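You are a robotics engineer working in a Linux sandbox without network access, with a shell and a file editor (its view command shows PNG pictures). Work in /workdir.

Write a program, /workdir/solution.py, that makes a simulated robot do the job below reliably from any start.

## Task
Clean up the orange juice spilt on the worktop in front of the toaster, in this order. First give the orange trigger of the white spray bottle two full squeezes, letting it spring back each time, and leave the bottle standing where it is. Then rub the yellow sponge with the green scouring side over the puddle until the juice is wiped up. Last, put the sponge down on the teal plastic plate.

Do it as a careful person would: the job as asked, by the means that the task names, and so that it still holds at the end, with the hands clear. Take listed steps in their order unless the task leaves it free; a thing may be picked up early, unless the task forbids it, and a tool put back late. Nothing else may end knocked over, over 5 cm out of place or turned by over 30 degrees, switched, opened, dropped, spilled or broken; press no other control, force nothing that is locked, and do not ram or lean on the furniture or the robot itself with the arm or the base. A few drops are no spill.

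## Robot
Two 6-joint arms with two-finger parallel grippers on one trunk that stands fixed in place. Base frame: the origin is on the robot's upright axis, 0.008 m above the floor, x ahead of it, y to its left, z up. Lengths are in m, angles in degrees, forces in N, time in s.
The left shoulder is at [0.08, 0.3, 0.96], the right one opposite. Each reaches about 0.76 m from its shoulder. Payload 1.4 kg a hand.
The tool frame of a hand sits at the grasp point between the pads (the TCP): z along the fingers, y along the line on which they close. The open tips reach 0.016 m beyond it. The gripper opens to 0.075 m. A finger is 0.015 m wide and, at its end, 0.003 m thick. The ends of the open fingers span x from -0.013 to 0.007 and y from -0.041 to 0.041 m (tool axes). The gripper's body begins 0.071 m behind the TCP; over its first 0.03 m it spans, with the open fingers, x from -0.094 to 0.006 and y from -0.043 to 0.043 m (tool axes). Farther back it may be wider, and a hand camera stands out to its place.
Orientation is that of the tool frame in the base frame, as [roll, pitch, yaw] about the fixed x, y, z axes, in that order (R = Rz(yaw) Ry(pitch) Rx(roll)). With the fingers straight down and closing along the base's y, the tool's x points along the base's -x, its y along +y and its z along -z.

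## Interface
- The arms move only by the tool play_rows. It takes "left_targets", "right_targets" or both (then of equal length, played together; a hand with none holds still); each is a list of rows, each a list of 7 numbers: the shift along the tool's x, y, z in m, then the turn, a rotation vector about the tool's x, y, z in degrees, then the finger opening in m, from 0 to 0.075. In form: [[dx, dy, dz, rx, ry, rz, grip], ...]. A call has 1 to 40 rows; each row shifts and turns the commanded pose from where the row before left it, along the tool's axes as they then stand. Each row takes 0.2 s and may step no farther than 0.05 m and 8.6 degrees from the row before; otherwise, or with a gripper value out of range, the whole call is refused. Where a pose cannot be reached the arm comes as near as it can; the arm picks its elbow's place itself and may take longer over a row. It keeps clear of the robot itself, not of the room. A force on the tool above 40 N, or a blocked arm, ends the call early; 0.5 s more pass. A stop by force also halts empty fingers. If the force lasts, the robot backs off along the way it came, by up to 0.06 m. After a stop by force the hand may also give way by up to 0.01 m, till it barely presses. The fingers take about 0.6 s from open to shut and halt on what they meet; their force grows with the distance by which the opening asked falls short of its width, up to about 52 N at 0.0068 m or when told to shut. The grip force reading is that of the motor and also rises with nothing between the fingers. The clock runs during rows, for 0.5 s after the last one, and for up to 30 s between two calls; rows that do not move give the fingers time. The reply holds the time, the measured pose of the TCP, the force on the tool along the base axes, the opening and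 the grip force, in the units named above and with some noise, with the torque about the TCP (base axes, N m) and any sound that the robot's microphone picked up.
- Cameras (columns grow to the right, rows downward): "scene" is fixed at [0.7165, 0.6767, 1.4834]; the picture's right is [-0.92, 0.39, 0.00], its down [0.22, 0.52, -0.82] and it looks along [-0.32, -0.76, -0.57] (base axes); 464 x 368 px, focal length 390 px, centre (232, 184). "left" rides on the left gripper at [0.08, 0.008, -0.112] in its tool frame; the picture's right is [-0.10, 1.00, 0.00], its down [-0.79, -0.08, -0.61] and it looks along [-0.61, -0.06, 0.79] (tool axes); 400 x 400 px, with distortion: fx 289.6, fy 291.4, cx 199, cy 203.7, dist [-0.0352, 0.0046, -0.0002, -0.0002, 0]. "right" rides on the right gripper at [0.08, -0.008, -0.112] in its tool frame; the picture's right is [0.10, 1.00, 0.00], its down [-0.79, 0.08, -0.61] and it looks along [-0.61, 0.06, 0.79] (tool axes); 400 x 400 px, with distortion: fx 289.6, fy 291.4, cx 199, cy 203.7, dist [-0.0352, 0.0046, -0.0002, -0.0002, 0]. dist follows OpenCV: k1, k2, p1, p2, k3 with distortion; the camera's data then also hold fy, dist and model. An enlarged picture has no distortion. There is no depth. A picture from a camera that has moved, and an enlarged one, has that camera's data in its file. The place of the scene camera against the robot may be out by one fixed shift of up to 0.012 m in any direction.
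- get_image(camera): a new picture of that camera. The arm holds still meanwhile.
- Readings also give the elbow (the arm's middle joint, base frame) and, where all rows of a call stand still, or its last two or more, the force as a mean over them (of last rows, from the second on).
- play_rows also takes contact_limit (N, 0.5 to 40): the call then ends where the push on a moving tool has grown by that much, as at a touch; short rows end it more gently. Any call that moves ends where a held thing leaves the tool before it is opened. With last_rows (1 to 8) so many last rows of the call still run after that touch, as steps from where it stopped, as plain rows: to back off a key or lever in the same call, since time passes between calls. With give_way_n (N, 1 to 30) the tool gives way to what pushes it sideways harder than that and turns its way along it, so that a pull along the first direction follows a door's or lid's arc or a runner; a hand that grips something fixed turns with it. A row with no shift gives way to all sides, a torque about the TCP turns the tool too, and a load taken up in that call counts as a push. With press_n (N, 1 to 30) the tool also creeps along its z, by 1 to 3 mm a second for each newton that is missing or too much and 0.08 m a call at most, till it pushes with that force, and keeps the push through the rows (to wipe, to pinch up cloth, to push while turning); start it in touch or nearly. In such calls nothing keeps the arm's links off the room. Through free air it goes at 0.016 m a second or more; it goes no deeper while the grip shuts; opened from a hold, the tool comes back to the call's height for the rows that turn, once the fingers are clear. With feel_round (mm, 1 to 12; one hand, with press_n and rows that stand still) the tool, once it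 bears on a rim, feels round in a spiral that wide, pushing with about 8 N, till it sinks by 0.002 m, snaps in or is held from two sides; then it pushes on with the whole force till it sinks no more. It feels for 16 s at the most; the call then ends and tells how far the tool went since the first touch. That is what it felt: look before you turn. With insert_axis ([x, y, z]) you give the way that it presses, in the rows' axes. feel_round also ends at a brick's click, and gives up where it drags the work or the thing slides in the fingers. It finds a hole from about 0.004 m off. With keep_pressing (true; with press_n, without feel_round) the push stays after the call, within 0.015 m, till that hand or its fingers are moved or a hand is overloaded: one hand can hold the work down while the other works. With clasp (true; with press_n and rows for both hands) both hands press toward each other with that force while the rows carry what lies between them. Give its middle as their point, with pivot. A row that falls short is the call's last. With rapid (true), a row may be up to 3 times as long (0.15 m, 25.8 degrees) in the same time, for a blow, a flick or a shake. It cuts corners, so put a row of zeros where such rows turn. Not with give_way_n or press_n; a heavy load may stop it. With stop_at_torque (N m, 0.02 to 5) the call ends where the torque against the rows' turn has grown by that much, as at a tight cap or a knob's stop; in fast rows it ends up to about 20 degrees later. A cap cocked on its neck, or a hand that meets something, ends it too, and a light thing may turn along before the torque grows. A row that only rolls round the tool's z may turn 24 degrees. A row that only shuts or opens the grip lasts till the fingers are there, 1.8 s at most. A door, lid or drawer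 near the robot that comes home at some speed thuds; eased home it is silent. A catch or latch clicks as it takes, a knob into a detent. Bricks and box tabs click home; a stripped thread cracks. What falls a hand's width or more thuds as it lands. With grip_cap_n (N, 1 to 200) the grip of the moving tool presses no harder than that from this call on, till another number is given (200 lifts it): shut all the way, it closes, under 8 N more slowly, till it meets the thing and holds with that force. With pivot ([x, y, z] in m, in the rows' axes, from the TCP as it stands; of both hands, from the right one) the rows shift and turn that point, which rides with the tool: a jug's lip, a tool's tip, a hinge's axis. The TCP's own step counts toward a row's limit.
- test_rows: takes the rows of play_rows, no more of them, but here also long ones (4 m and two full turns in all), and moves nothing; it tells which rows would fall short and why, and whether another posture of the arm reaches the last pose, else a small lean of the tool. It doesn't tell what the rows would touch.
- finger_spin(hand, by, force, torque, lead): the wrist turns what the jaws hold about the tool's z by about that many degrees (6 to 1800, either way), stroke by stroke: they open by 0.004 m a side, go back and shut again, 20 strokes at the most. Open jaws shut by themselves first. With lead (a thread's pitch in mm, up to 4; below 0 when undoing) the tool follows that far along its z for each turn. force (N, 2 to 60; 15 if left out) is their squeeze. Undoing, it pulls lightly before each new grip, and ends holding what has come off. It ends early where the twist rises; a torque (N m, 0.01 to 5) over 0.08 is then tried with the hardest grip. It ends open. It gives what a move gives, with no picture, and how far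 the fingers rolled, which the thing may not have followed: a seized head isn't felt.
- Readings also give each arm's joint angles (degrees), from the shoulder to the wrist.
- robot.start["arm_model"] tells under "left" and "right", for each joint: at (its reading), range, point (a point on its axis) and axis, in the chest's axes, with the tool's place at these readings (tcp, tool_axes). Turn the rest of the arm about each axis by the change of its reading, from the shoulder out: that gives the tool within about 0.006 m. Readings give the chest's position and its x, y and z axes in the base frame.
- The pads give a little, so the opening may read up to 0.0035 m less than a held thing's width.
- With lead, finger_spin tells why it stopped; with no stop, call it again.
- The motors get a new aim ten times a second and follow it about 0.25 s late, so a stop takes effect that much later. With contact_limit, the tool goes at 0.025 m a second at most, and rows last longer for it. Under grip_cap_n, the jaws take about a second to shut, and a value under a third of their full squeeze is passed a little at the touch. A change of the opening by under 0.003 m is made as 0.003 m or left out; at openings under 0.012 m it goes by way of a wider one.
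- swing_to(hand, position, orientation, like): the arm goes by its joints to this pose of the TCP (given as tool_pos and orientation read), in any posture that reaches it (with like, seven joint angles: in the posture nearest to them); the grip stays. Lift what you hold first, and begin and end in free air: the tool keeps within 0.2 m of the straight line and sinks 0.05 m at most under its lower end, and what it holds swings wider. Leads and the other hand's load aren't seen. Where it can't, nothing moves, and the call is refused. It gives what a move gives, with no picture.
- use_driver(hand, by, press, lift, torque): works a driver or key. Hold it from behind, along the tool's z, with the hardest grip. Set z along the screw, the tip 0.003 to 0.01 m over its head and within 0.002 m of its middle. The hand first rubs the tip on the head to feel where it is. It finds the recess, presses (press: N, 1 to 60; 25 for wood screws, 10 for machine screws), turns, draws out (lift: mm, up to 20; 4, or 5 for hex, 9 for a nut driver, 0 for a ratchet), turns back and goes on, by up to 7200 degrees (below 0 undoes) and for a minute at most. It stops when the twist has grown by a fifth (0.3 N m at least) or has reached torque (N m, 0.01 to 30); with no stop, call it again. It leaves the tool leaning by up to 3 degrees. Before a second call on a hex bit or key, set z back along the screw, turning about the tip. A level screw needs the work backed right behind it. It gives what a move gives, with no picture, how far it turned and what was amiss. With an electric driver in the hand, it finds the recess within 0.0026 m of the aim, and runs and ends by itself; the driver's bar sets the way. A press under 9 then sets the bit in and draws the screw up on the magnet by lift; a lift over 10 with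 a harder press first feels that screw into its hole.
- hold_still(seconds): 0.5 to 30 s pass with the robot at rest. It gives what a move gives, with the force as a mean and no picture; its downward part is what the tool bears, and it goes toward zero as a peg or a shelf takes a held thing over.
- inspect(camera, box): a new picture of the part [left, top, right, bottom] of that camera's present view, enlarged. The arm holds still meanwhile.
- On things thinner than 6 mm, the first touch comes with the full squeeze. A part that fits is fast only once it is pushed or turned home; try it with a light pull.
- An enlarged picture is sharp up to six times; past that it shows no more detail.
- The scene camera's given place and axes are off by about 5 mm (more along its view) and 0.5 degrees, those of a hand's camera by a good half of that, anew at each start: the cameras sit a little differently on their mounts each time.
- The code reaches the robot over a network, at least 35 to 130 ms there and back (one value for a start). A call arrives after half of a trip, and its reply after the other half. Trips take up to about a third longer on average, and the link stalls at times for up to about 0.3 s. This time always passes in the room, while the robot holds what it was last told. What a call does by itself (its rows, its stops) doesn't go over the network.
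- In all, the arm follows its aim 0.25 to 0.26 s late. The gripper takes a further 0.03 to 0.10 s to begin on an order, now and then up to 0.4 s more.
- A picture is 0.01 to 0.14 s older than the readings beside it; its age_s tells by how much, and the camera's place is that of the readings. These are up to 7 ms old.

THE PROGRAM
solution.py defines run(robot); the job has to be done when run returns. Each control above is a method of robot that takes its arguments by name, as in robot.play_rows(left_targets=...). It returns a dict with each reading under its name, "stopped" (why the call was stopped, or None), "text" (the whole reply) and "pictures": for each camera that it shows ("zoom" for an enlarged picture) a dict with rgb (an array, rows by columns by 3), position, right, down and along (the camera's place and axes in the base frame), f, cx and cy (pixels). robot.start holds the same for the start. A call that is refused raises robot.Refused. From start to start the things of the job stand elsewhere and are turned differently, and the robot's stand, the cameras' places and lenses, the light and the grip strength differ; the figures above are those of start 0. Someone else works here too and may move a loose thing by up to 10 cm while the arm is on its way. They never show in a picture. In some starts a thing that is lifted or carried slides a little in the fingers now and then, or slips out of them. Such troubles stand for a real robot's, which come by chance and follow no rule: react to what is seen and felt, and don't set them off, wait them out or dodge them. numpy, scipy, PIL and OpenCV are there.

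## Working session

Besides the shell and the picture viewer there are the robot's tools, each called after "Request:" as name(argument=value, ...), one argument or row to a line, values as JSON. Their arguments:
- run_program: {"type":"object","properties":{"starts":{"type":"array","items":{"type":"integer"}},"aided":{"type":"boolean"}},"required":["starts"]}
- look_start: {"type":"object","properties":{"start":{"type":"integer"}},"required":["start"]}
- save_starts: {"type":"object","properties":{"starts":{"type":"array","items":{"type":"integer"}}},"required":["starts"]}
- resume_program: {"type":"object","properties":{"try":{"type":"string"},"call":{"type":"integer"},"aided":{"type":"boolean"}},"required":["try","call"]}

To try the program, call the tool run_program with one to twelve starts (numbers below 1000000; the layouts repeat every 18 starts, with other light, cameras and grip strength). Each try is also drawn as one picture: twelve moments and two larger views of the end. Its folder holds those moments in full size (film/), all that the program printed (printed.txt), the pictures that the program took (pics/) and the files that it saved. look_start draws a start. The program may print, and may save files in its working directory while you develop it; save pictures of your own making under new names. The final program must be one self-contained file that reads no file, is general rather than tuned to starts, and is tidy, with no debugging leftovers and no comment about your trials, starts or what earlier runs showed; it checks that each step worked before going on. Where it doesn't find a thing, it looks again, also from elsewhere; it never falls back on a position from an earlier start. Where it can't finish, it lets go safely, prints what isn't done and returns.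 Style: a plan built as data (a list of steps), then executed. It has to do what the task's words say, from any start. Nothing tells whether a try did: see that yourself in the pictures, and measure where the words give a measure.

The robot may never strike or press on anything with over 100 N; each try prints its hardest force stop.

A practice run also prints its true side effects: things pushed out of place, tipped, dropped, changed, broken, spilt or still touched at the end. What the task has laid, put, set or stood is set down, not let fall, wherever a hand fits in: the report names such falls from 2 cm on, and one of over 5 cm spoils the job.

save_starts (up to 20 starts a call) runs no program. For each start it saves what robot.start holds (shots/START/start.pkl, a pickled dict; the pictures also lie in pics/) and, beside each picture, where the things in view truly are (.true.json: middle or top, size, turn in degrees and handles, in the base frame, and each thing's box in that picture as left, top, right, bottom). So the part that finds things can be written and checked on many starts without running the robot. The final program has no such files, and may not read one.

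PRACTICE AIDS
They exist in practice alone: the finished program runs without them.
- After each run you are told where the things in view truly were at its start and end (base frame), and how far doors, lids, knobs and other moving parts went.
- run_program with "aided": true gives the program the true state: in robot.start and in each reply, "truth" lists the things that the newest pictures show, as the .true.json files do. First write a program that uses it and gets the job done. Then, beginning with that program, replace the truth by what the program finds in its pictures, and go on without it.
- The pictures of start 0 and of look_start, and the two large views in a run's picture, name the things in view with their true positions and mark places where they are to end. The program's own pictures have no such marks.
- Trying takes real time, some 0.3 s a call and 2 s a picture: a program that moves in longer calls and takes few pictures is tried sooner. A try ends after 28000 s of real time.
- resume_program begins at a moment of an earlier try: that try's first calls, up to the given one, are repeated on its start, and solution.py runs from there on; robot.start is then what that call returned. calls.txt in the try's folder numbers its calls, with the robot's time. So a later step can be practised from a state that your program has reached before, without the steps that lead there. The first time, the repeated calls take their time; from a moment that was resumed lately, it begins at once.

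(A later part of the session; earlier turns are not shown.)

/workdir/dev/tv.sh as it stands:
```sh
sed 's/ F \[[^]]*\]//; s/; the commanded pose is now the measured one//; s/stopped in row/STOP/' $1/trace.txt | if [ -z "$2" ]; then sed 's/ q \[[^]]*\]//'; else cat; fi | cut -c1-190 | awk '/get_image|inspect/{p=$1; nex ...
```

Request:
run_program(
  starts=[37,39,40,41,42,43,44,45,46,47,48,49],
  aided=true,
)

```text
start 37: the program ran to its end; ended at 168 s after 104 calls; force stops 0; side effects: none; picture: runs/020_start37/film.png
truly, at the start (base frame, m): second spray bottle trigger middle [0.55, -0.286, 1.145], turned to -0.0 degrees (shut 0.0, open 20.0); sponge middle [0.563, -0.001, 0.936]; plastic plate middle [0.652, 0.252, 0.931], turned 36.0 degrees; spray bottle middle [0.526, -0.313, 1.054], turned -132.0 degrees; egg cup middle [0.672, -0.39, 0.947], turned -92.0 degrees; pot cupboard right door middle [0.372, -0.291, 0.492], turned to 15.0 degrees (shut 0.0, open 105.0); pot cupboard left door middle [0.439, 0.133, 0.492], turned to 0.0 degrees (shut 0.0, open 105.0)
truly, at the end (base frame, m): second spray bottle trigger middle [0.55, -0.286, 1.145], turned to -0.0 degrees (shut 0.0, open 20.0); sponge middle [0.652, 0.258, 0.945]; plastic plate middle [0.655, 0.252, 0.931], turned 36.0 degrees; spray bottle middle [0.526, -0.313, 1.054], turned -132.0 degrees; egg cup middle [0.672, -0.39, 0.947], turned -92.0 degrees
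truly, parts that move: second spray bottle trigger turns from 0 (shut) to 20 (open) degrees: -0 at the start, -0 to -0 on the way, -0 at the end; pot cupboard right door turns from 0 (shut) to 105 (open) degrees: 15 at the start, 15 to 15 on the way, 15 at the end; pot cupboard left door turns from 0 (shut) to 105 (open) degrees: 0 at the start, 0 to 0 on the way, 0 at the end; left browning slider slides from 0 (shut) to 54 (open) mm: 27 at the start, 27 to 27 on the way, 27 at the end; right browning slider slides from 0 (shut) to 54 (open) mm: 27 at the start, 27 to 27 on the way, 27 at the end; left toaster lever slides from 0 (shut) to 68 (open) mm: -0 at the start, -0 to -0 on the way, -0 at the end; right toaster lever slides from 0 (shut) to 68 (open) mm: -0 at the start, -0 to -0 on the way, -0 at the end; add thirty seconds key slides from 0 (shut) to 2 (open) mm: -0 at the start, -0 to -0 on the way, -0 at the end
scenario ('plate', 0.085)
put the sponge down on the plate: its check did not hold
Done: sprayed twice, wiped up the juice and put the sponge on the plate.

start 39: the program ran to its end; ended at 188 s after 159 calls; force stops 0; side effects: plastic plate on the floor; plastic plate was pushed out of place; picture: runs/020_start39/film.png
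truly, at the start (base frame, m): second spray bottle trigger middle [0.573, -0.157, 1.126], turned to -0.0 degrees (shut 0.0, open 20.0); sponge middle [0.554, 0.184, 0.917]; plastic plate middle [0.545, 0.363, 0.912], turned -169.0 degrees; spray bottle middle [0.552, -0.187, 1.035], turned -125.0 degrees; egg cup middle [0.706, -0.246, 0.928], turned -85.0 degrees; pot cupboard left door middle [0.413, 0.246, 0.473], turned to 0.0 degrees (shut 0.0, open 105.0); left browning slider middle [0.716, 0.141, 0.945], slid to 0.027 (shut 0.0, open 0.054)
truly, at the end (base frame, m): second spray bottle trigger middle [0.573, -0.157, 1.126], turned to -0.0 degrees (shut 0.0, open 20.0); sponge middle [0.539, 0.493, 0.917]; plastic plate middle [0.717, 0.82, 0.002], turned -96.0 degrees; spray bottle middle [0.552, -0.187, 1.035], turned -125.0 degrees; egg cup middle [0.706, -0.246, 0.928], turned -85.0 degrees
truly, parts that move: second spray bottle trigger turns from 0 (shut) to 20 (open) degrees: -0 at the start, -0 to -0 on the way, -0 at the end; pot cupboard left door turns from 0 (shut) to 105 (open) degrees: 0 at the start, 0 to 0 on the way, 0 at the end; left browning slider slides from 0 (shut) to 54 (open) mm: 27 at the start, 27 to 27 on the way, 27 at the end; left cancel key slides from 0 (shut) to 2 (open) mm: -0 at the start, -0 to -0 on the way, -0 at the end; right browning slider slides from 0 (shut) to 54 (open) mm: 27 at the start, 27 to 27 on the way, 27 at the end; left toaster lever slides from 0 (shut) to 68 (open) mm: -0 at the start, -0 to -0 on the way, -0 at the end; right toaster lever slides from 0 (shut) to 68 (open) mm: -0 at the start, -0 to -0 on the way, -0 at the end; timer start key slides from 0 (shut) to 2 (open) mm: -0 at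 the start, -0 to -0 on the way, -0 at the end
scenario ('row', 42)
put the sponge down on the plate: the plate is nowhere to be seen
put the sponge down on the plate: the plate is nowhere to be seen
put the sponge down on the plate: the plate is nowhere to be seen
put the sponge down on the plate: the plate is nowhere to be seen
put the sponge down on the plate: the plate is nowhere to be seen
Stopped: could not put the sponge down on the plate. Not done: put the sponge down on the plate; take the hands clear

start 40: the program ran to its end; ended at 131 s after 94 calls; force stops 0; side effects: none; picture: runs/020_start40/film.png
truly, at the start (base frame, m): second spray bottle trigger middle [0.531, -0.264, 1.141], turned to -0.0 degrees (shut 0.0, open 20.0); sponge middle [0.469, 0.018, 0.932]; plastic plate middle [0.557, 0.298, 0.927], turned -27.0 degrees; spray bottle middle [0.507, -0.292, 1.051], turned -130.0 degrees; egg cup middle [0.656, -0.363, 0.943], turned -90.0 degrees; pot cupboard right door middle [0.406, -0.27, 0.488], turned to 0.0 degrees (shut 0.0, open 105.0); pot cupboard left door middle [0.349, 0.157, 0.488], turned to 15.8 degrees (shut 0.0, open 105.0)
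truly, at the end (base frame, m): second spray bottle trigger middle [0.531, -0.264, 1.141], turned to -0.0 degrees (shut 0.0, open 20.0); sponge middle [0.551, 0.303, 0.941]; plastic plate middle [0.558, 0.298, 0.927], turned -27.0 degrees; spray bottle middle [0.507, -0.292, 1.051], turned -130.0 degrees; egg cup middle [0.656, -0.363, 0.943], turned -90.0 degrees
truly, parts that move: second spray bottle trigger turns from 0 (shut) to 20 (open) degrees: -0 at the start, -0 to -0 on the way, -0 at the end; pot cupboard right door turns from 0 (shut) to 105 (open) degrees: 0 at the start, 0 to 0 on the way, 0 at the end; pot cupboard left door turns from 0 (shut) to 105 (open) degrees: 15.8 at the start, 15.8 to 15.8 on the way, 15.8 at the end; right browning slider slides from 0 (shut) to 54 (open) mm: 27 at the start, 27 to 27 on the way, 27 at the end; left browning slider slides from 0 (shut) to 54 (open) mm: 27 at the start, 27 to 27 on the way, 27 at the end; left toaster lever slides from 0 (shut) to 68 (open) mm: -0 at the start, -0 to -0 on the way, -0 at the end; right toaster lever slides from 0 (shut) to 68 (open) mm: -0 at the start, -0 to -0 on the way, -0 at the end
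scenario ('plate', 0.128)
put the sponge down on the plate: its check did not hold
Done: sprayed twice, wiped up the juice and put the sponge on the plate.

start 41: the program ran to its end; ended at 164 s after 103 calls; force stops 0; side effects: none; picture: runs/020_start41/film.png
truly, at the start (base frame, m): second spray bottle trigger middle [0.55, -0.267, 1.132], turned to -0.0 degrees (shut 0.0, open 20.0); sponge middle [0.64, 0.03, 0.923]; plastic plate middle [0.608, 0.226, 0.917], turned 167.0 degrees; spray bottle middle [0.524, -0.293, 1.041], turned -135.0 degrees; egg cup middle [0.666, -0.378, 0.934], turned -95.0 degrees; pot cupboard right door middle [0.426, -0.262, 0.479], turned to 0.0 degrees (shut 0.0, open 105.0)
truly, at the end (base frame, m): second spray bottle trigger middle [0.55, -0.267, 1.132], turned to -0.0 degrees (shut 0.0, open 20.0); sponge middle [0.616, 0.229, 0.932]; plastic plate middle [0.611, 0.226, 0.917], turned 167.0 degrees; spray bottle middle [0.524, -0.293, 1.041], turned -135.0 degrees; egg cup middle [0.666, -0.378, 0.934], turned -95.0 degrees
truly, parts that move: second spray bottle trigger turns from 0 (shut) to 20 (open) degrees: -0 at the start, -0 to -0 on the way, -0 at the end; pot cupboard right door turns from 0 (shut) to 105 (open) degrees: 0 at the start, 0 to 0 on the way, 0 at the end; left browning slider slides from 0 (shut) to 54 (open) mm: 27 at the start, 27 to 27 on the way, 27 at the end; left cancel key slides from 0 (shut) to 2 (open) mm: -0 at the start, -0 to -0 on the way, -0 at the end; right browning slider slides from 0 (shut) to 54 (open) mm: 27 at the start, 27 to 27 on the way, 27 at the end; left toaster lever slides from 0 (shut) to 68 (open) mm: -0 at the start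, -0 to -0 on the way, -0 at the end; right cancel key slides from 0 (shut) to 2 (open) mm: -0 at the start, -0 to -0 on the way, -0 at the end; right toaster lever slides from 0 (shut) to 68 (open) mm: -0 at the start, -0 to -0 on the way, -0 at the end
scenario ('plate', 0.12)
put the sponge down on the plate: its check did not hold
Done: sprayed twice, wiped up the juice and put the sponge on the plate.

start 42: the program ran to its end; ended at 166 s after 105 calls; force stops 0; side effects: none; picture: runs/020_start42/film.png
truly, at the start (base frame, m): second spray bottle trigger middle [0.561, -0.281, 1.133], turned to -0.0 degrees (shut 0.0, open 20.0); sponge middle [0.549, 0.017, 0.925]; plastic plate middle [0.525, 0.276, 0.919], turned 140.0 degrees; spray bottle middle [0.536, -0.308, 1.043], turned -131.0 degrees; egg cup middle [0.683, -0.383, 0.936], turned -91.0 degrees; pot cupboard right door middle [0.368, -0.292, 0.481], turned to 19.3 degrees (shut 0.0, open 105.0); pot cupboard left door middle [0.389, 0.143, 0.481], turned to 15.7 degrees (shut 0.0, open 105.0)
truly, at the end (base frame, m): second spray bottle trigger middle [0.561, -0.281, 1.133], turned to -0.0 degrees (shut 0.0, open 20.0); sponge middle [0.528, 0.277, 0.934]; plastic plate middle [0.528, 0.276, 0.919], turned 140.0 degrees; spray bottle middle [0.536, -0.308, 1.043], turned -131.0 degrees; egg cup middle [0.683, -0.383, 0.936], turned -91.0 degrees
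truly, parts that move: second spray bottle trigger turns from 0 (shut) to 20 (open) degrees: -0 at the start, -0 to -0 on the way, -0 at the end; pot cupboard right door turns from 0 (shut) to 105 (open) degrees: 19.3 at the start, 19.3 to 19.3 on the way, 19.3 at the end; pot cupboard left door turns from 0 (shut) to 105 (open) degrees: 15.7 at the start, 15.7 to 15.7 on the way, 15.7 at the end; left browning slider slides from 0 (shut) to 54 (open) mm: 27 at the start, 27 to 27 on the way, 27 at the end; right browning slider slides from 0 (shut) to 54 (open) mm: 27 at the start, 27 to 27 on the way, 27 at the end; left toaster lever slides from 0 (shut) to 68 (open) mm: -0 at the start, -0 to -0 on the way, -0 at the end; right toaster lever slides from 0 (shut) to 68 (open) mm: -0 at the start, -0 to -0 on the way, -0 at the end
scenario ('plate', 0.105)
put the sponge down on the plate: its check did not hold
Done: sprayed twice, wiped up the juice and put the sponge on the plate.

start 43: the program ran to its end; ended at 158 s after 93 calls; force stops 0; side effects: none; picture: runs/020_start43/film.png
truly, at the start (base frame, m): second spray bottle trigger middle [0.631, -0.203, 1.145], turned to -0.0 degrees (shut 0.0, open 20.0); sponge middle [0.521, 0.062, 0.936]; plastic plate middle [0.563, 0.252, 0.931], turned 67.0 degrees; spray bottle middle [0.61, -0.233, 1.055], turned -125.0 degrees; egg cup middle [0.764, -0.291, 0.947], turned -85.0 degrees; pot cupboard right door middle [0.507, -0.221, 0.492], turned to 0.0 degrees (shut 0.0, open 105.0); pot cupboard left door middle [0.468, 0.198, 0.492], turned to 0.0 degrees (shut 0.0, open 105.0)
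truly, at the end (base frame, m): second spray bottle trigger middle [0.631, -0.203, 1.145], turned to -0.0 degrees (shut 0.0, open 20.0); sponge middle [0.56, 0.255, 0.945]; plastic plate middle [0.565, 0.252, 0.931], turned 67.0 degrees; spray bottle middle [0.61, -0.233, 1.055], turned -125.0 degrees
truly, parts that move: second spray bottle trigger turns from 0 (shut) to 20 (open) degrees: -0 at the start, -0 to -0 on the way, -0 at the end; pot cupboard right door turns from 0 (shut) to 105 (open) degrees: 0 at the start, 0 to 0 on the way, 0 at the end; pot cupboard left door turns from 0 (shut) to 105 (open) degrees: 0 at the start, 0 to 0 on the way, 0 at the end; left browning slider slides from 0 (shut) to 54 (open) mm: 27 at the start, 27 to 27 on the way, 27 at the end; right browning slider slides from 0 (shut) to 54 (open) mm: 27 at the start, 27 to 27 on the way, 27 at the end; left toaster lever slides from 0 (shut) to 68 (open) mm: -0 at the start, -0 to -0 on the way, -0 at the end; right toaster lever slides from 0 (shut) to 68 (open) mm: -0 at the start, -0 to -0 on the way, -0 at the end
scenario ('plate', 0.09)
put the sponge down on the plate: its check did not hold
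Done: sprayed twice, wiped up the juice and put the sponge on the plate.

start 44: the program ran to its end; ended at 166 s after 99 calls; force stops 0; side effects: none; picture: runs/020_start44/film.png
truly, at the start (base frame, m): second spray bottle trigger middle [0.6, 0.168, 1.132], turned to -0.0 degrees (shut 0.0, open 20.0); sponge middle [0.451, 0.448, 0.923]; plastic plate middle [0.295, 0.566, 0.917], turned -97.0 degrees; left toaster lever middle [0.626, 0.558, 1.038], slid to -0.0 (shut 0.0, open 0.068); smart display middle [0.519, 0.748, 0.967], turned -47.0 degrees
truly, at the end (base frame, m): second spray bottle trigger middle [0.6, 0.168, 1.132], turned to -0.0 degrees (shut 0.0, open 20.0); sponge middle [0.275, 0.602, 0.932]; plastic plate middle [0.274, 0.605, 0.917], turned -99.0 degrees; smart display middle [0.519, 0.748, 0.967], turned -47.0 degrees; left toaster lever middle [0.626, 0.558, 1.038], slid to -0.0 (shut 0.0, open 0.068)
truly, parts that move: second spray bottle trigger turns from 0 (shut) to 20 (open) degrees: -0 at the start, -0 to -0 on the way, -0 at the end; left toaster lever slides from 0 (shut) to 68 (open) mm: -0 at the start, -0 to -0 on the way, -0 at the end; right toaster lever slides from 0 (shut) to 68 (open) mm: -0 at the start, -0 to -0 on the way, -0 at the end; left browning slider slides from 0 (shut) to 54 (open) mm: 27 at the start, 27 to 27 on the way, 27 at the end; right browning slider slides from 0 (shut) to 54 (open) mm: 27 at the start, 27 to 27 on the way, 27 at the end
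scenario ('plate', 0.1)
put the sponge down on the plate: its check did not hold
Done: sprayed twice, wiped up the juice and put the sponge on the plate.

start 45: the program ran to its end; ended at 115 s after 75 calls; force stops 0; side effects: none; picture: runs/020_start45/film.png
truly, at the start (base frame, m): second spray bottle trigger middle [0.613, -0.258, 1.131], turned to -0.0 degrees (shut 0.0, open 20.0); sponge middle [0.679, 0.055, 0.922]; plastic plate middle [0.542, 0.284, 0.917], turned -13.0 degrees; spray bottle middle [0.589, -0.285, 1.041], turned -131.0 degrees; egg cup middle [0.736, -0.361, 0.934], turned -91.0 degrees; pot cupboard right door middle [0.488, -0.261, 0.478], turned to 0.0 degrees (shut 0.0, open 105.0)
truly, at the end (base frame, m): second spray bottle trigger middle [0.613, -0.258, 1.131], turned to -0.0 degrees (shut 0.0, open 20.0); sponge middle [0.538, 0.283, 0.931]; plastic plate middle [0.542, 0.284, 0.917], turned -13.0 degrees; spray bottle middle [0.589, -0.285, 1.041], turned -131.0 degrees
truly, parts that move: second spray bottle trigger turns from 0 (shut) to 20 (open) degrees: -0 at the start, -0 to -0 on the way, -0 at the end; pot cupboard right door turns from 0 (shut) to 105 (open) degrees: 0 at the start, 0 to 0 on the way, 0 at the end; left browning slider slides from 0 (shut) to 54 (open) mm: 27 at the start, 27 to 27 on the way, 27 at the end; right browning slider slides from 0 (shut) to 54 (open) mm: 27 at the start, 27 to 27 on the way, 27 at the end; left toaster lever slides from 0 (shut) to 68 (open) mm: -0 at the start, -0 to -0 on the way, -0 at the end; right toaster lever slides from 0 (shut) to 68 (open) mm: -0 at the start, -0 to -0 on the way, -0 at the end
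scenario ('plate', 0.075)
Done: sprayed twice, wiped up the juice and put the sponge on the plate.

start 46: the program ran to its end; ended at 110 s after 67 calls; force stops 0; side effects: none; picture: runs/020_start46/film.png
truly, at the start (base frame, m): second spray bottle trigger middle [0.586, -0.294, 1.127], turned to -0.0 degrees (shut 0.0, open 20.0); sponge middle [0.58, 0.032, 0.918]; plastic plate middle [0.568, 0.284, 0.913], turned -41.0 degrees; spray bottle middle [0.563, -0.322, 1.037], turned -130.0 degrees; egg cup middle [0.711, -0.394, 0.929], turned -90.0 degrees; pot cupboard right door middle [0.461, -0.301, 0.474], turned to 0.0 degrees (shut 0.0, open 105.0)
truly, at the end (base frame, m): second spray bottle trigger middle [0.586, -0.294, 1.127], turned to -0.0 degrees (shut 0.0, open 20.0); sponge middle [0.567, 0.278, 0.927]; plastic plate middle [0.568, 0.284, 0.913], turned -41.0 degrees; spray bottle middle [0.563, -0.322, 1.037], turned -130.0 degrees; egg cup middle [0.711, -0.394, 0.929], turned -90.0 degrees
truly, parts that move: second spray bottle trigger turns from 0 (shut) to 20 (open) degrees: -0 at the start, -0 to -0 on the way, -0 at the end; pot cupboard right door turns from 0 (shut) to 105 (open) degrees: 0 at the start, 0 to 0 on the way, 0 at the end; left browning slider slides from 0 (shut) to 54 (open) mm: 27 at the start, 27 to 27 on the way, 27 at the end; left cancel key slides from 0 (shut) to 2 (open) mm: -0 at the start, -0 to -0 on the way, -0 at the end; right browning slider slides from 0 (shut) to 54 (open) mm: 27 at the start, 27 to 27 on the way, 27 at the end; left toaster lever slides from 0 (shut) to 68 (open) mm: -0 at the start, -0 to -0 on the way, -0 at the end; right cancel key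 slides from 0 (shut) to 2 (open) mm: -0 at the start, -0 to -0 on the way, -0 at the end; right toaster lever slides from 0 (shut) to 68 (open) mm: -0 at the start, -0 to -0 on the way, -0 at the end
scenario ('plate', 0.06)
Done: sprayed twice, wiped up the juice and put the sponge on the plate.

start 47: the program ran to its end; ended at 104 s after 68 calls; force stops 0; side effects: none; picture: runs/020_start47/film.png
truly, at the start (base frame, m): second spray bottle trigger middle [0.495, -0.266, 1.143], turned to -0.0 degrees (shut 0.0, open 20.0); sponge middle [0.441, 0.036, 0.934]; plastic plate middle [0.533, 0.208, 0.929], turned 101.0 degrees; spray bottle middle [0.471, -0.293, 1.053], turned -132.0 degrees; egg cup middle [0.616, -0.37, 0.946], turned -92.0 degrees
truly, at the end (base frame, m): second spray bottle trigger middle [0.495, -0.266, 1.143], turned to -0.0 degrees (shut 0.0, open 20.0); sponge middle [0.538, 0.211, 0.943]; plastic plate middle [0.533, 0.208, 0.929], turned 101.0 degrees; spray bottle middle [0.471, -0.293, 1.053], turned -132.0 degrees; egg cup middle [0.616, -0.37, 0.946], turned -92.0 degrees; right browning slider middle [0.668, -0.121, 0.962], slid to 0.027 (shut 0.0, open 0.054); right cancel key middle [0.703, -0.122, 1.113], slid to -0.0 (shut 0.0, open 0.002)
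truly, parts that move: second spray bottle trigger turns from 0 (shut) to 20 (open) degrees: -0 at the start, -0 to -0 on the way, -0 at the end; right browning slider slides from 0 (shut) to 54 (open) mm: 27 at the start, 27 to 27 on the way, 27 at the end; right cancel key slides from 0 (shut) to 2 (open) mm: -0 at the start, -0 to -0 on the way, -0 at the end; left browning slider slides from 0 (shut) to 54 (open) mm: 27 at the start, 27 to 27 on the way, 27 at the end; left cancel key slides from 0 (shut) to 2 (open) mm: -0 at the start, -0 to -0 on the way, -0 at the end; left toaster lever slides from 0 (shut) to 68 (open) mm: -0 at the start, -0 to -0 on the way, -0 at the end; right toaster lever slides from 0 (shut) to 68 (open) mm: -0 at the start, -0 to -0 on the way, -0 at the end
scenario ('plate', 0.045)
Done: sprayed twice, wiped up the juice and put the sponge on the plate.

start 48: the program ran to its end; ended at 75 s after 53 calls; force stops 0; side effects: sponge was let fall 3 cm into its place; picture: runs/020_start48/film.png
truly, at the start (base frame, m): second spray bottle trigger middle [0.669, -0.127, 1.143], turned to -0.0 degrees (shut 0.0, open 20.0); sponge middle [0.509, 0.099, 0.934]; plastic plate middle [0.678, 0.245, 0.929], turned -163.0 degrees; spray bottle middle [0.648, -0.157, 1.053], turned -125.0 degrees; pot cupboard left door middle [0.511, 0.276, 0.49], turned to 0.0 degrees (shut 0.0, open 105.0); egg cup middle [0.802, -0.217, 0.945], turned -85.0 degrees; left browning slider middle [0.812, 0.171, 0.962], slid to 0.027 (shut 0.0, open 0.054)
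truly, at the end (base frame, m): second spray bottle trigger middle [0.669, -0.127, 1.143], turned to -0.0 degrees (shut 0.0, open 20.0); sponge middle [0.669, 0.223, 0.945]; plastic plate middle [0.678, 0.245, 0.929], turned -163.0 degrees; spray bottle middle [0.648, -0.157, 1.053], turned -125.0 degrees
truly, parts that move: second spray bottle trigger turns from 0 (shut) to 20 (open) degrees: -0 at the start, -0 to -0 on the way, -0 at the end; pot cupboard left door turns from 0 (shut) to 105 (open) degrees: 0 at the start, 0 to 0 on the way, 0 at the end; left browning slider slides from 0 (shut) to 54 (open) mm: 27 at the start, 27 to 27 on the way, 27 at the end; right browning slider slides from 0 (shut) to 54 (open) mm: 27 at the start, 27 to 27 on the way, 27 at the end; left cancel key slides from 0 (shut) to 2 (open) mm: -0 at the start, -0 to -0 on the way, -0 at the end; right cancel key slides from 0 (shut) to 2 (open) mm: -0 at the start, -0 to -0 on the way, -0 at the end; left toaster lever slides from 0 (shut) to 68 (open) mm: -0 at the start, -0 to -0 on the way, -0 at the end; right toaster lever slides from 0 (shut) to 68 (open) mm: -0 at the start, -0 to -0 on the way, -0 at the end
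scenario ('plate', 0.07)
Done: sprayed twice, wiped up the juice and put the sponge on the plate.

start 49: the program ran to its end; ended at 157 s after 109 calls; force stops 0; side effects: none; picture: runs/020_start49/film.png
truly, at the start (base frame, m): second spray bottle trigger middle [0.563, -0.247, 1.128], turned to -0.0 degrees (shut 0.0, open 20.0); sponge middle [0.436, 0.044, 0.919]; plastic plate middle [0.485, 0.272, 0.914], turned -42.0 degrees; spray bottle middle [0.542, -0.277, 1.037], turned -126.0 degrees; pot cupboard right door middle [0.389, -0.271, 0.475], turned to 14.4 degrees (shut 0.0, open 105.0); pot cupboard left door middle [0.409, 0.158, 0.475], turned to 0.0 degrees (shut 0.0, open 105.0)
truly, at the end (base frame, m): second spray bottle trigger middle [0.563, -0.247, 1.128], turned to -0.0 degrees (shut 0.0, open 20.0); sponge middle [0.491, 0.274, 0.928]; plastic plate middle [0.488, 0.272, 0.914], turned -43.0 degrees; spray bottle middle [0.542, -0.277, 1.037], turned -126.0 degrees; egg cup middle [0.695, -0.338, 0.93], turned -86.0 degrees
truly, parts that move: second spray bottle trigger turns from 0 (shut) to 20 (open) degrees: -0 at the start, -0 to -0 on the way, -0 at the end; pot cupboard right door turns from 0 (shut) to 105 (open) degrees: 14.4 at the start, 14.4 to 14.4 on the way, 14.4 at the end; pot cupboard left door turns from 0 (shut) to 105 (open) degrees: 0 at the start, 0 to 0 on the way, 0 at the end; left browning slider slides from 0 (shut) to 54 (open) mm: 27 at the start, 27 to 27 on the way, 27 at the end; right browning slider slides from 0 (shut) to 54 (open) mm: 27 at the start, 27 to 27 on the way, 27 at the end; left toaster lever slides from 0 (shut) to 68 (open) mm: -0 at the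 start, -0 to -0 on the way, -0 at the end; right toaster lever slides from 0 (shut) to 68 (open) mm: -0 at the start, -0 to -0 on the way, -0 at the end
scenario ('plate', 0.11)
put the sponge down on the plate: its check did not hold
Done: sprayed twice, wiped up the juice and put the sponge on the plate.
```

```bash
cd /workdir; sh dev/tv.sh runs/020_start39 | sed -n '/== wipe/,/nowhere/p' | cut -c1-200 | head -60; grep -v 'fit sponge' runs/020_start44/trace.txt | sed -n '/INJECT/,/== pick/p' | cut -c1-200;  ls runs/020_start39/pics/*.png | xargs -n1 basename | tr '\n' ' '
```

```text
== wipe up the juice
#42   > fit spray bottle S [ 0.5455 -0.1903  1.1015] yaw 54.1 up [-0.   -0.01  1.  ] m 0.94  1.1s | [0.552, -0.187, 1.035] -125.0 0
#43 t=45.9 l n=11 [0.5215, 0.0896, 0.9554] w 0.0419 4.9   
#44 t=52.1 l n=28 [0.584, 0.0431, 0.9396] w 0.042 5.3   
INJECT slip row 42
#45 t=53.9 l n=4 [0.5847, 0.0406, 0.9444] w 0.075 0.1   ["left hand out of reach, approached as far as the arm can: row 1 (row 1: the arm can't take that pose from this posture; short by 0.0
#46 t=55.3 l n=4 [0.5847, 0.0406, 0.9444] w 0.075 0.0   
#47 t=56.2 l n=2 [0.5851, 0.0473, 0.9406] w 0.075 0.1   
#48 t=57.8 l n=4 [0.5859, 0.0468, 0.9433] w 0.0439 5.5   
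#49 t=58.8 l n=2 [0.5879, 0.0462, 0.9389] w 0.044 6.0   
#50 t=60.6 l n=6 [0.5295, 0.0893, 0.9408] w 0.0439 4.9   
#51 t=62.6 l n=7 [0.5254, 0.1894, 0.9567] w 0.0438 5.6   
#52 t=63.4 r n=1 [0.2694, -0.1614, 1.0965] w 0.075 0.0   
#54   > stains [] expected [0.5683 0.04   0.9038]
== put the sponge down on the plate
#56   > fit plate S [0.5428 0.3682 0.9037] yaw 0.5 up [-0. -0.  1.] m 0.99  0.0s | [0.545, 0.363, 0.912] -169.0 0
#57 t=66.6 l n=10 [0.5288, 0.371, 0.9606] w 0.0438 5.0   
#58   > fit plate H [0.5324 0.4898 0.9176] yaw 0.6 up [-0.03  0.01  1.  ] m 0.99  0.0s | [0.544, 0.491, 0.912] -171.0 0
#59 t=68.7 l n=6 [0.5222, 0.4932, 0.965] w 0.0438 4.9   ['heard: thud, thud']
#62 t=70.2 r n=4 [0.2945, -0.2148, 1.0958] w 0.075 0.0   
#65 t=72.9 r n=8 [0.3035, -0.3444, 1.0945] w 0.075 0.0   
#68 t=77.2 r n=16 [0.2244, -0.1066, 1.0986] w 0.075 0.0   
#71 t=83.0 r n=23 [0.2502, -0.4608, 1.095] w 0.075 0.0   
!! put the sponge down on the plate: the plate is nowhere to be seen
INJECT slip plate 0.1
#49 t=82.3 l n=4 [0.3315, 0.4766, 0.9806] F [0.8, -0.3, -1.0] w 0.0748 0.0 q [-33, -11, 0, 119, 37, 90, 0]   
#50 t=83.2 l n=2 [0.3318, 0.476, 1.0071] F [-0.7, -0.9, -3.7] w 0.0748 0.1 q [-33, -11, 0, 113, 43, 90, 0]   
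#51 t=84.8 l n=4 [0.3318, 0.4763, 1.0073] F [0.6, 0.3, -2.0] w 0.0428 0.1 q [-33, -11, 0, 113, 43, 90, 0]   
#52 t=85.7 l n=2 [0.3314, 0.4763, 0.9916] F [2.3, 1.4, 2.1] w 0.0428 0.0 q [-33, -12, 0, 117, 39, 90, 0]   
#53 t=87.3 l n=4 [0.3315, 0.476, 0.9915] F [0.7, -1.5, 0.2] w 0.0748 0.0 q [-33, -12, 0, 117, 39, 90, 0]   
#54 t=88.4 l n=3 [0.301, 0.456, 1.0156] F [1.5, 1.2, 1.3] w 0.0748 0.0 q [-33, -20, 0, 118, 46, 90, 0]   
#55 t=90.8 l n=9 [0.312, 0.3013, 1.0939] F [-1.0, 1.9, -3.9] w 0.0748 0.2 q [0, -30, 0, 109, 57, 90, 0]   
#56 get_image scene
#57 inspect scene [87, 199, 214, 299]
   > fit plate S [0.2802 0.5779 0.9063] yaw 0.2 up [-0. -0.  1.] m 0.99  0.0s | [0.295, 0.566, 0.917] -97.0 0
#58 get_image scene
#59 inspect scene [136, 194, 213, 255]
#60 t=108.2 l n=11 [0.2769, 0.4968, 1.0309] F [0.8, -1.3, 0.7] w 0.0748 0.0 q [-42, -21, 0, 116, 46, 90, 0]   
#61 t=109.9 l n=4 [0.277, 0.4977, 1.0289] F [-0.3, 0.8, 1.7] w 0.015 0.1 q [-42, -21, 0, 116, 46, 90, 0]   
#62 t=111.9 l n=7 [0.3087, 0.5216, 0.9705] F [-1.2, 1.3, 1.2] w 0.015 0.0 q [-42, -12, 0, 124, 29, 90, 0]   
#63 t=117.2 l n=24 [0.3137, 0.4228, 1.0184] F [-3.1, 0.4, -4.0] w 0.015 0.0 q [-26, -23, 0, 120, 45, 90, 0]   
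#64 t=119.0 l n=4 [0.3128, 0.423, 1.0202] F [-1.2, -0.3, -2.7] w 0.0748 0.0 q [-26, -23, 0, 120, 45, 90, 0]   
#65 t=120.5 l n=5 [0.2389, 0.4775, 1.0928] F [2.1, -1.2, -3.4] w 0.0748 0.0 q [-45, -30, 0, 109, 57, 90, 0]   
#66 get_image scene
#67 inspect scene [88, 198, 214, 298]
   > fit plate S [0.2814 0.5776 0.9051] yaw -0.1 up [-0. -0.  1.] m 0.99  0.0s | [0.295, 0.566, 0.917] -97.0 0
#68 get_image scene
#69 inspect scene [150, 188, 228, 249]
!! put the sponge down on the plate: its check did not hold
== pick up the sponge
000_left.png 000_right.png 000_scene.png 006_scene.png 007_zoom.png 008_scene.png 009_zoom.png 010_scene.png 011_zoom.png 012_scene.png 014_right.png 015_zoom.png 016_scene.png 017_zoom.png 018_scene.png 019_zoom.png 021_left.png 023_left.png 031_left.png 034_left.png 036_left.png 038_left.png 047_scene.png 048_zoom.png 062_right.png 063_zoom.png 064_scene.png 065_zoom.png 067_left.png 069_left.png 070_scene.png 072_scene.png 073_right.png 075_scene.png 076_right.png 078_scene.png 079_right.png 082_scene.png 083_right.png 084_scene.png 086_left.png 087_scene.png 089_scene.png 090_right.png 092_scene.png 093_right.png 095_scene.png 096_right.png 099_scene.png 100_right.png 101_scene.png 103_left.png 104_scene.png 106_scene.png 107_right.png 109_scene.png 110_right.png 112_scene.png 113_right.png 115_scene.png 116_right.png 117_scene.png 119_left.png 120_scene.png 122_scene.png 123_right.png 125_scene.png 126_right.png 128_scene.png 129_right.png 131_scene.png 132_right.png 133_scene.png 135_left.png 136_scene.png 138_scene.png 139_right.png 141_scene.png 142_right.png 144_scene.png 145_right.png 147_scene.png 148_right.png 149_scene.png 151_left.png 152_scene.png 154_scene.png 155_right.png 157_scene.png 158_right.png 160_scene.png 161_right.png 163_scene.png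 164_right.png 
```

```bash
cd /workdir/dev && wc -l parts/*.py && cat parts/a_head.py parts/b_arm.py
```

```text
   74 parts/a_head.py
  178 parts/b_arm.py
  430 parts/c_vision.py
  530 parts/d_job.py
 1212 total
"""Spray twice, wipe up the juice with the sponge, and put the sponge on the plate.

The scene camera finds the things and the worktop's height, and the hand cameras guide the last
centimetres. Lengths are in metres and angles in degrees, in the robot's base frame.
"""
from collections import namedtuple
from contextlib import suppress
from itertools import product

import cv2
import numpy as np
from scipy.ndimage import binary_opening
from scipy.optimize import least_squares
from scipy.spatial.transform import Rotation

UP = np.array([0.0, 0.0, 1.0])
OPEN = 0.075
USUAL_WORKTOP = 0.91                # only where the search for the real height begins
SPONGE_SIZE = np.array([0.095, 0.065, 0.03])
PLATE_RADIUS, PLATE_HEIGHT = 0.095, 0.022
BOTTLE_RADIUS, BOTTLE_HEIGHT = 0.06, 0.27
COLLAR_FOOT = 0.21                  # height of the bottle's collar over its foot


class Failed(Exception):
    """A step cannot be done."""


class Slipped(Failed):
    """The sponge is no longer between the fingers."""


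# ---------------------------------------------------------------- geometry

def unit(vector):
    return np.asarray(vector, float) / np.linalg.norm(vector)


def towards(heading):
    return np.array([np.cos(np.radians(heading)), np.sin(np.radians(heading)), 0.0])


def heading_of(vector):
    return float(np.degrees(np.arctan2(vector[1], vector[0])))


def wrap(angle, period=360):
    return (angle + period / 2) % period - period / 2


def flat_distance(a, b):
    return np.linalg.norm((np.asarray(a) - b)[..., :2], axis=-1)


def at_height(point, height):
    return np.array([point[0], point[1], height])


def turn(rotation_vector):
    return cv2.Rodrigues(np.radians(np.asarray(rotation_vector, float)))[0]


def turn_between(start, end):
    """Rotation vector from one orientation to another, in the axes of the first."""
    return Rotation.from_matrix(start.T @ end).as_rotvec(degrees=True)


def hand_axes(heading, dip):
    """Tool axes for fingers that point along heading, dip below level and close level."""
    along = towards(heading) * np.cos(np.radians(dip)) - UP * np.sin(np.radians(dip))
    across = towards(heading + 90)
    return np.column_stack([np.cross(across, along), across, along])


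# ---------------------------------------------------------------- arms

HAND_BALLS = np.array([[0.08, 0, -0.112, 0.018], [0.04, 0, -0.112, 0.012],
                       [0, 0.04, 0.005, 0.012], [0, -0.04, 0.005, 0.012],
                       [-0.02, 0.035, -0.035, 0.028], [-0.02, -0.035, -0.035, 0.028],
                       [-0.044, 0.02, -0.085, 0.052], [-0.044, -0.02, -0.085, 0.052],
                       [-0.044, 0, -0.16, 0.06]])


class Kinematics:
    """A swivel, three parallel pitch joints, and a wrist that yaws and rolls."""

    def __init__(self, model, start):
        chest, chest_axes = np.array(start["chest position"]), np.array(start["chest axes"])
        self.at, self.limits = np.array(model["at"]), np.array(model["range"])
        self.points = points = np.array(model["point"]) @ chest_axes + chest
        self.hinges = hinges = np.array(model["axis"]) @ chest_axes
        self.place = np.array(model["tcp"]) @ chest_axes + chest
        self.axes = (np.array(model["tool_axes"]) @ chest_axes).T
        wrist = points[6] + hinges[6] * ((points[5] - points[6]) @ hinges[6])
        self.wrist = self.axes.T @ (wrist - self.place)
        self.links = np.linalg.norm([points[3] - points[1], points[4] - points[3], wrist - points[4]], axis=1)
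        self.shoulder_offset = (points[1] - points[0]) @ np.cross(hinges[1], UP)
        self.senses = np.sign([hinges[0][2], 1, 0, 1, 1, hinges[5] @ np.cross(wrist - points[4], hinges[1]),
                               hinges[6] @ self.axes[:, 2]])
        self.zeros = np.zeros(7)
        self.zeros = self.at - self.joints(self.place, self.axes)
        self.limits[2] = -360, 360
        self.limits[3, 0] = self.zeros[3] + 6

    def chain(self, joints):
        """The joints' places followed by the tool's, and the tool's axes."""
        points, axes = np.vstack([self.points, self.place]), self.axes
        for i in reversed(range(len(joints))):
            swing = turn(self.hinges[i] * (joints[i] - self.at[i]))
            points[i + 1:], axes = points[i] + (points[i + 1:] - points[i]) @ swing.T, swing @ axes
        return points, axes

    def pose(self, joints):
        points, axes = self.chain(joints)
        return points[-1], axes

    def joints(self, place, axes):
        """Joint readings for a pose; too far away, the elbow comes out straight."""
        upper, fore, hand = self.links
        wrist = place + axes @ self.wrist
        swivel = heading_of(wrist - self.points[0])
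        out, side = towards(swivel), towards(swivel + 90)
        link = unit(axes[:, 2] - side * (axes[:, 2] @ side))
        hinge = np.cross(link, side)
        reach = (wrist - link * hand - self.points[0]) @ out - self.shoulder_offset
        rise = (wrist - link * hand - self.points[1]) @ UP
        elbow = np.arccos(np.clip((reach ** 2 + rise ** 2 - upper ** 2 - fore ** 2) / (2 * upper * fore), -1, 1))
        shoulder = np.arctan2(reach, rise) - np.arctan2(fore * np.sin(elbow), upper + fore * np.cos(elbow))
        pitch = wrap(np.arctan2(link @ out, link[2]) - shoulder - elbow, 2 * np.pi)
        yaw = np.arcsin(np.clip(axes[:, 2] @ side, -1, 1))
        roll = np.arctan2(axes[:, 1] @ hinge, -axes[:, 0] @ hinge)
        return self.zeros + self.senses * np.r_[swivel, np.degrees([shoulder, 0, elbow, pitch, yaw, roll])]

    def slack(self, place, axes):
        """Degrees left to the nearest joint limit; below zero where the pose is out of reach."""
        joints = self.joints(place, axes)
        return min((joints - self.limits[:, 0]).min(), (self.limits[:, 1] - joints).min())


def hand_balls(place, axes):
    """Middles and radii of balls that enclose the camera, fingers, gripper and wrist."""
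    return HAND_BALLS[:, :3] @ axes.T + place, HAND_BALLS[:, 3]


class Arm:
    """One arm: its readings, and the pose that it has been told to take."""

    FRICTION_LAG = np.array([0.17, 0.42, 0.0, 0.4, 0.33, 0.22, 0.2])

    def __init__(self, robot, side):
        self.robot, self.side = robot, side
        self.kinematics = Kinematics(robot.start["arm_model"][side], robot.start)
        self.base = self.kinematics.points[0]
        self.clicks = 0
        self.read(robot.start)
        self.aim, self.aim_axes, self.opening = self.place, self.axes, OPEN
        self.way_out = None         # the pose by which the hand gets clear of what it is at
        self.mount_votes = None
        self.lag = np.zeros(7)      # how far friction holds each joint behind its aim

    def read(self, reply):
        self.place = np.array(reply[self.side + "_tool_pos"])
        self.axes = Rotation.from_euler("xyz", reply[self.side + "_orientation"], degrees=True).as_matrix()
        self.width = reply[self.side + "_gripper_width"]
        self.squeeze = reply[self.side + "_grasp_force"]
        self.clicks += "click" in reply["text"]

    def bearing(self, point):
        return heading_of(point - self.base)

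    def balls(self, place, axes):
        """Middles and radii of balls that enclose the whole arm."""
        points = self.kinematics.chain(self.kinematics.joints(place, axes))[0][[0, 3, 4, 5]]
        links = np.linspace(points[:-1], points[1:], 8).reshape(-1, 3)
        middles, radii = hand_balls(place, axes)
        return np.vstack([middles, links, points[1]]), np.r_[radii, np.full(len(links), 0.06), 0.09]

    def reaches(self, poses, slack=1.0):
        return all(self.kinematics.slack(*pose) >= slack for pose in poses)

    def follow(self, poses, openings=None, **options):
        """Play one row for each pose. False if the arm was stopped or fell short."""
        openings = [self.opening] * len(poses) if openings is None else openings
        rows = []
        for (place, axes), opening in zip(poses, openings):
            shift, twist = self.aim_axes.T @ (place - self.aim), turn_between(self.aim_axes, axes)
            rows.append([float(value) for value in (*shift, *twist, opening)])
            change = self.kinematics.joints(place, axes) - self.kinematics.joints(self.aim, self.aim_axes)
            self.lag = np.clip(self.lag + change, -self.FRICTION_LAG, self.FRICTION_LAG)
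            self.aim, self.aim_axes, self.opening = place, axes, opening
        for first in range(0, len(rows), 40):
            reply = self.robot.play_rows(**{self.side + "_targets": rows[first:first + 40]}, **options)
            self.read(reply)
            if reply["stopped"] or "out of reach" in reply["text"]:
                self.aim, self.aim_axes = self.place, self.axes
                return False
        return True

    def line(self, place, axes=None, speed=0.1):
        return straight((self.aim, self.aim_axes), (place, self.aim_axes if axes is None else axes), speed)

    def move(self, place, axes=None, speed=0.1, **options):
        return self.follow(self.line(place, axes, speed), **options)

    def settle(self, place, axes, tolerance=0.002, speed=0.06, tries=3):
        """Bring the reading to a pose in free air, aiming past it by the joints' lag and sag."""
        joints, limits = self.kinematics.joints, self.kinematics.limits
        for _ in range(tries):
            way = joints(place, axes) - joints(self.place, self.axes)
            lag = np.where(np.abs(way) > 0.1, np.sign(way) * self.FRICTION_LAG, self.lag)
            aim = joints(self.aim, self.aim_axes) + way + lag - self.lag
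            self.move(*self.kinematics.pose(np.clip(aim, limits[:, 0] + 0.6, limits[:, 1] - 0.6)), speed)
            if self.is_at((place, axes), tolerance):
                break

    def is_at(self, pose, tolerance):
        """Whether the hand is at a pose, within a tolerance along each of the tool's axes."""
        place, axes = pose
        return (np.abs((self.place - place) @ axes) < tolerance).all() and np.linalg.norm(turn_between(self.axes, axes)) < 4

    def home_in(self, target, look, tolerance):
        """Move and look in turn, till the hand is at a target that follows what is seen."""
        for _ in range(4):
            self.settle(*target(), tolerance=0.7 * np.asarray(tolerance), tries=5)
            look()
            if self.is_at(target(), tolerance):
                break

    def grip(self, opening, **options):
        """Move the fingers; a stop halts them, so they get a second call then."""
        for _ in range(2):
            if self.follow([(self.aim, self.aim_axes)] * 4, [opening] * 4, **options):
                break

    def arc(self, start, end):
        """Poses that the hand passes when all joints turn evenly."""
        limits = self.kinematics.limits
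        first, last = (np.clip(self.kinematics.joints(*pose), limits[:, 0] + 1, limits[:, 1] - 1)
                       for pose in (start, end))
        count = int(np.abs(last - first).max() / 4) + 2
        stations = [start] + [self.kinematics.pose(q) for q in np.linspace(first, last, count)[1:-1]] + [end]
        return [pose for a, b in zip(stations, stations[1:]) for pose in straight(a, b, 0.22)]


def straight(start, end, speed):
    """Poses, one for each row, on the straight way between two poses."""
    twist = turn_between(start[1], end[1])
    count = int(max(np.linalg.norm(end[0] - start[0]) / (0.2 * speed), np.linalg.norm(twist) / 7)) + 1
    return [(start[0] + (end[0] - start[0]) * share, start[1] @ turn(twist * share))
            for share in np.arange(1, count + 1) / count]
```

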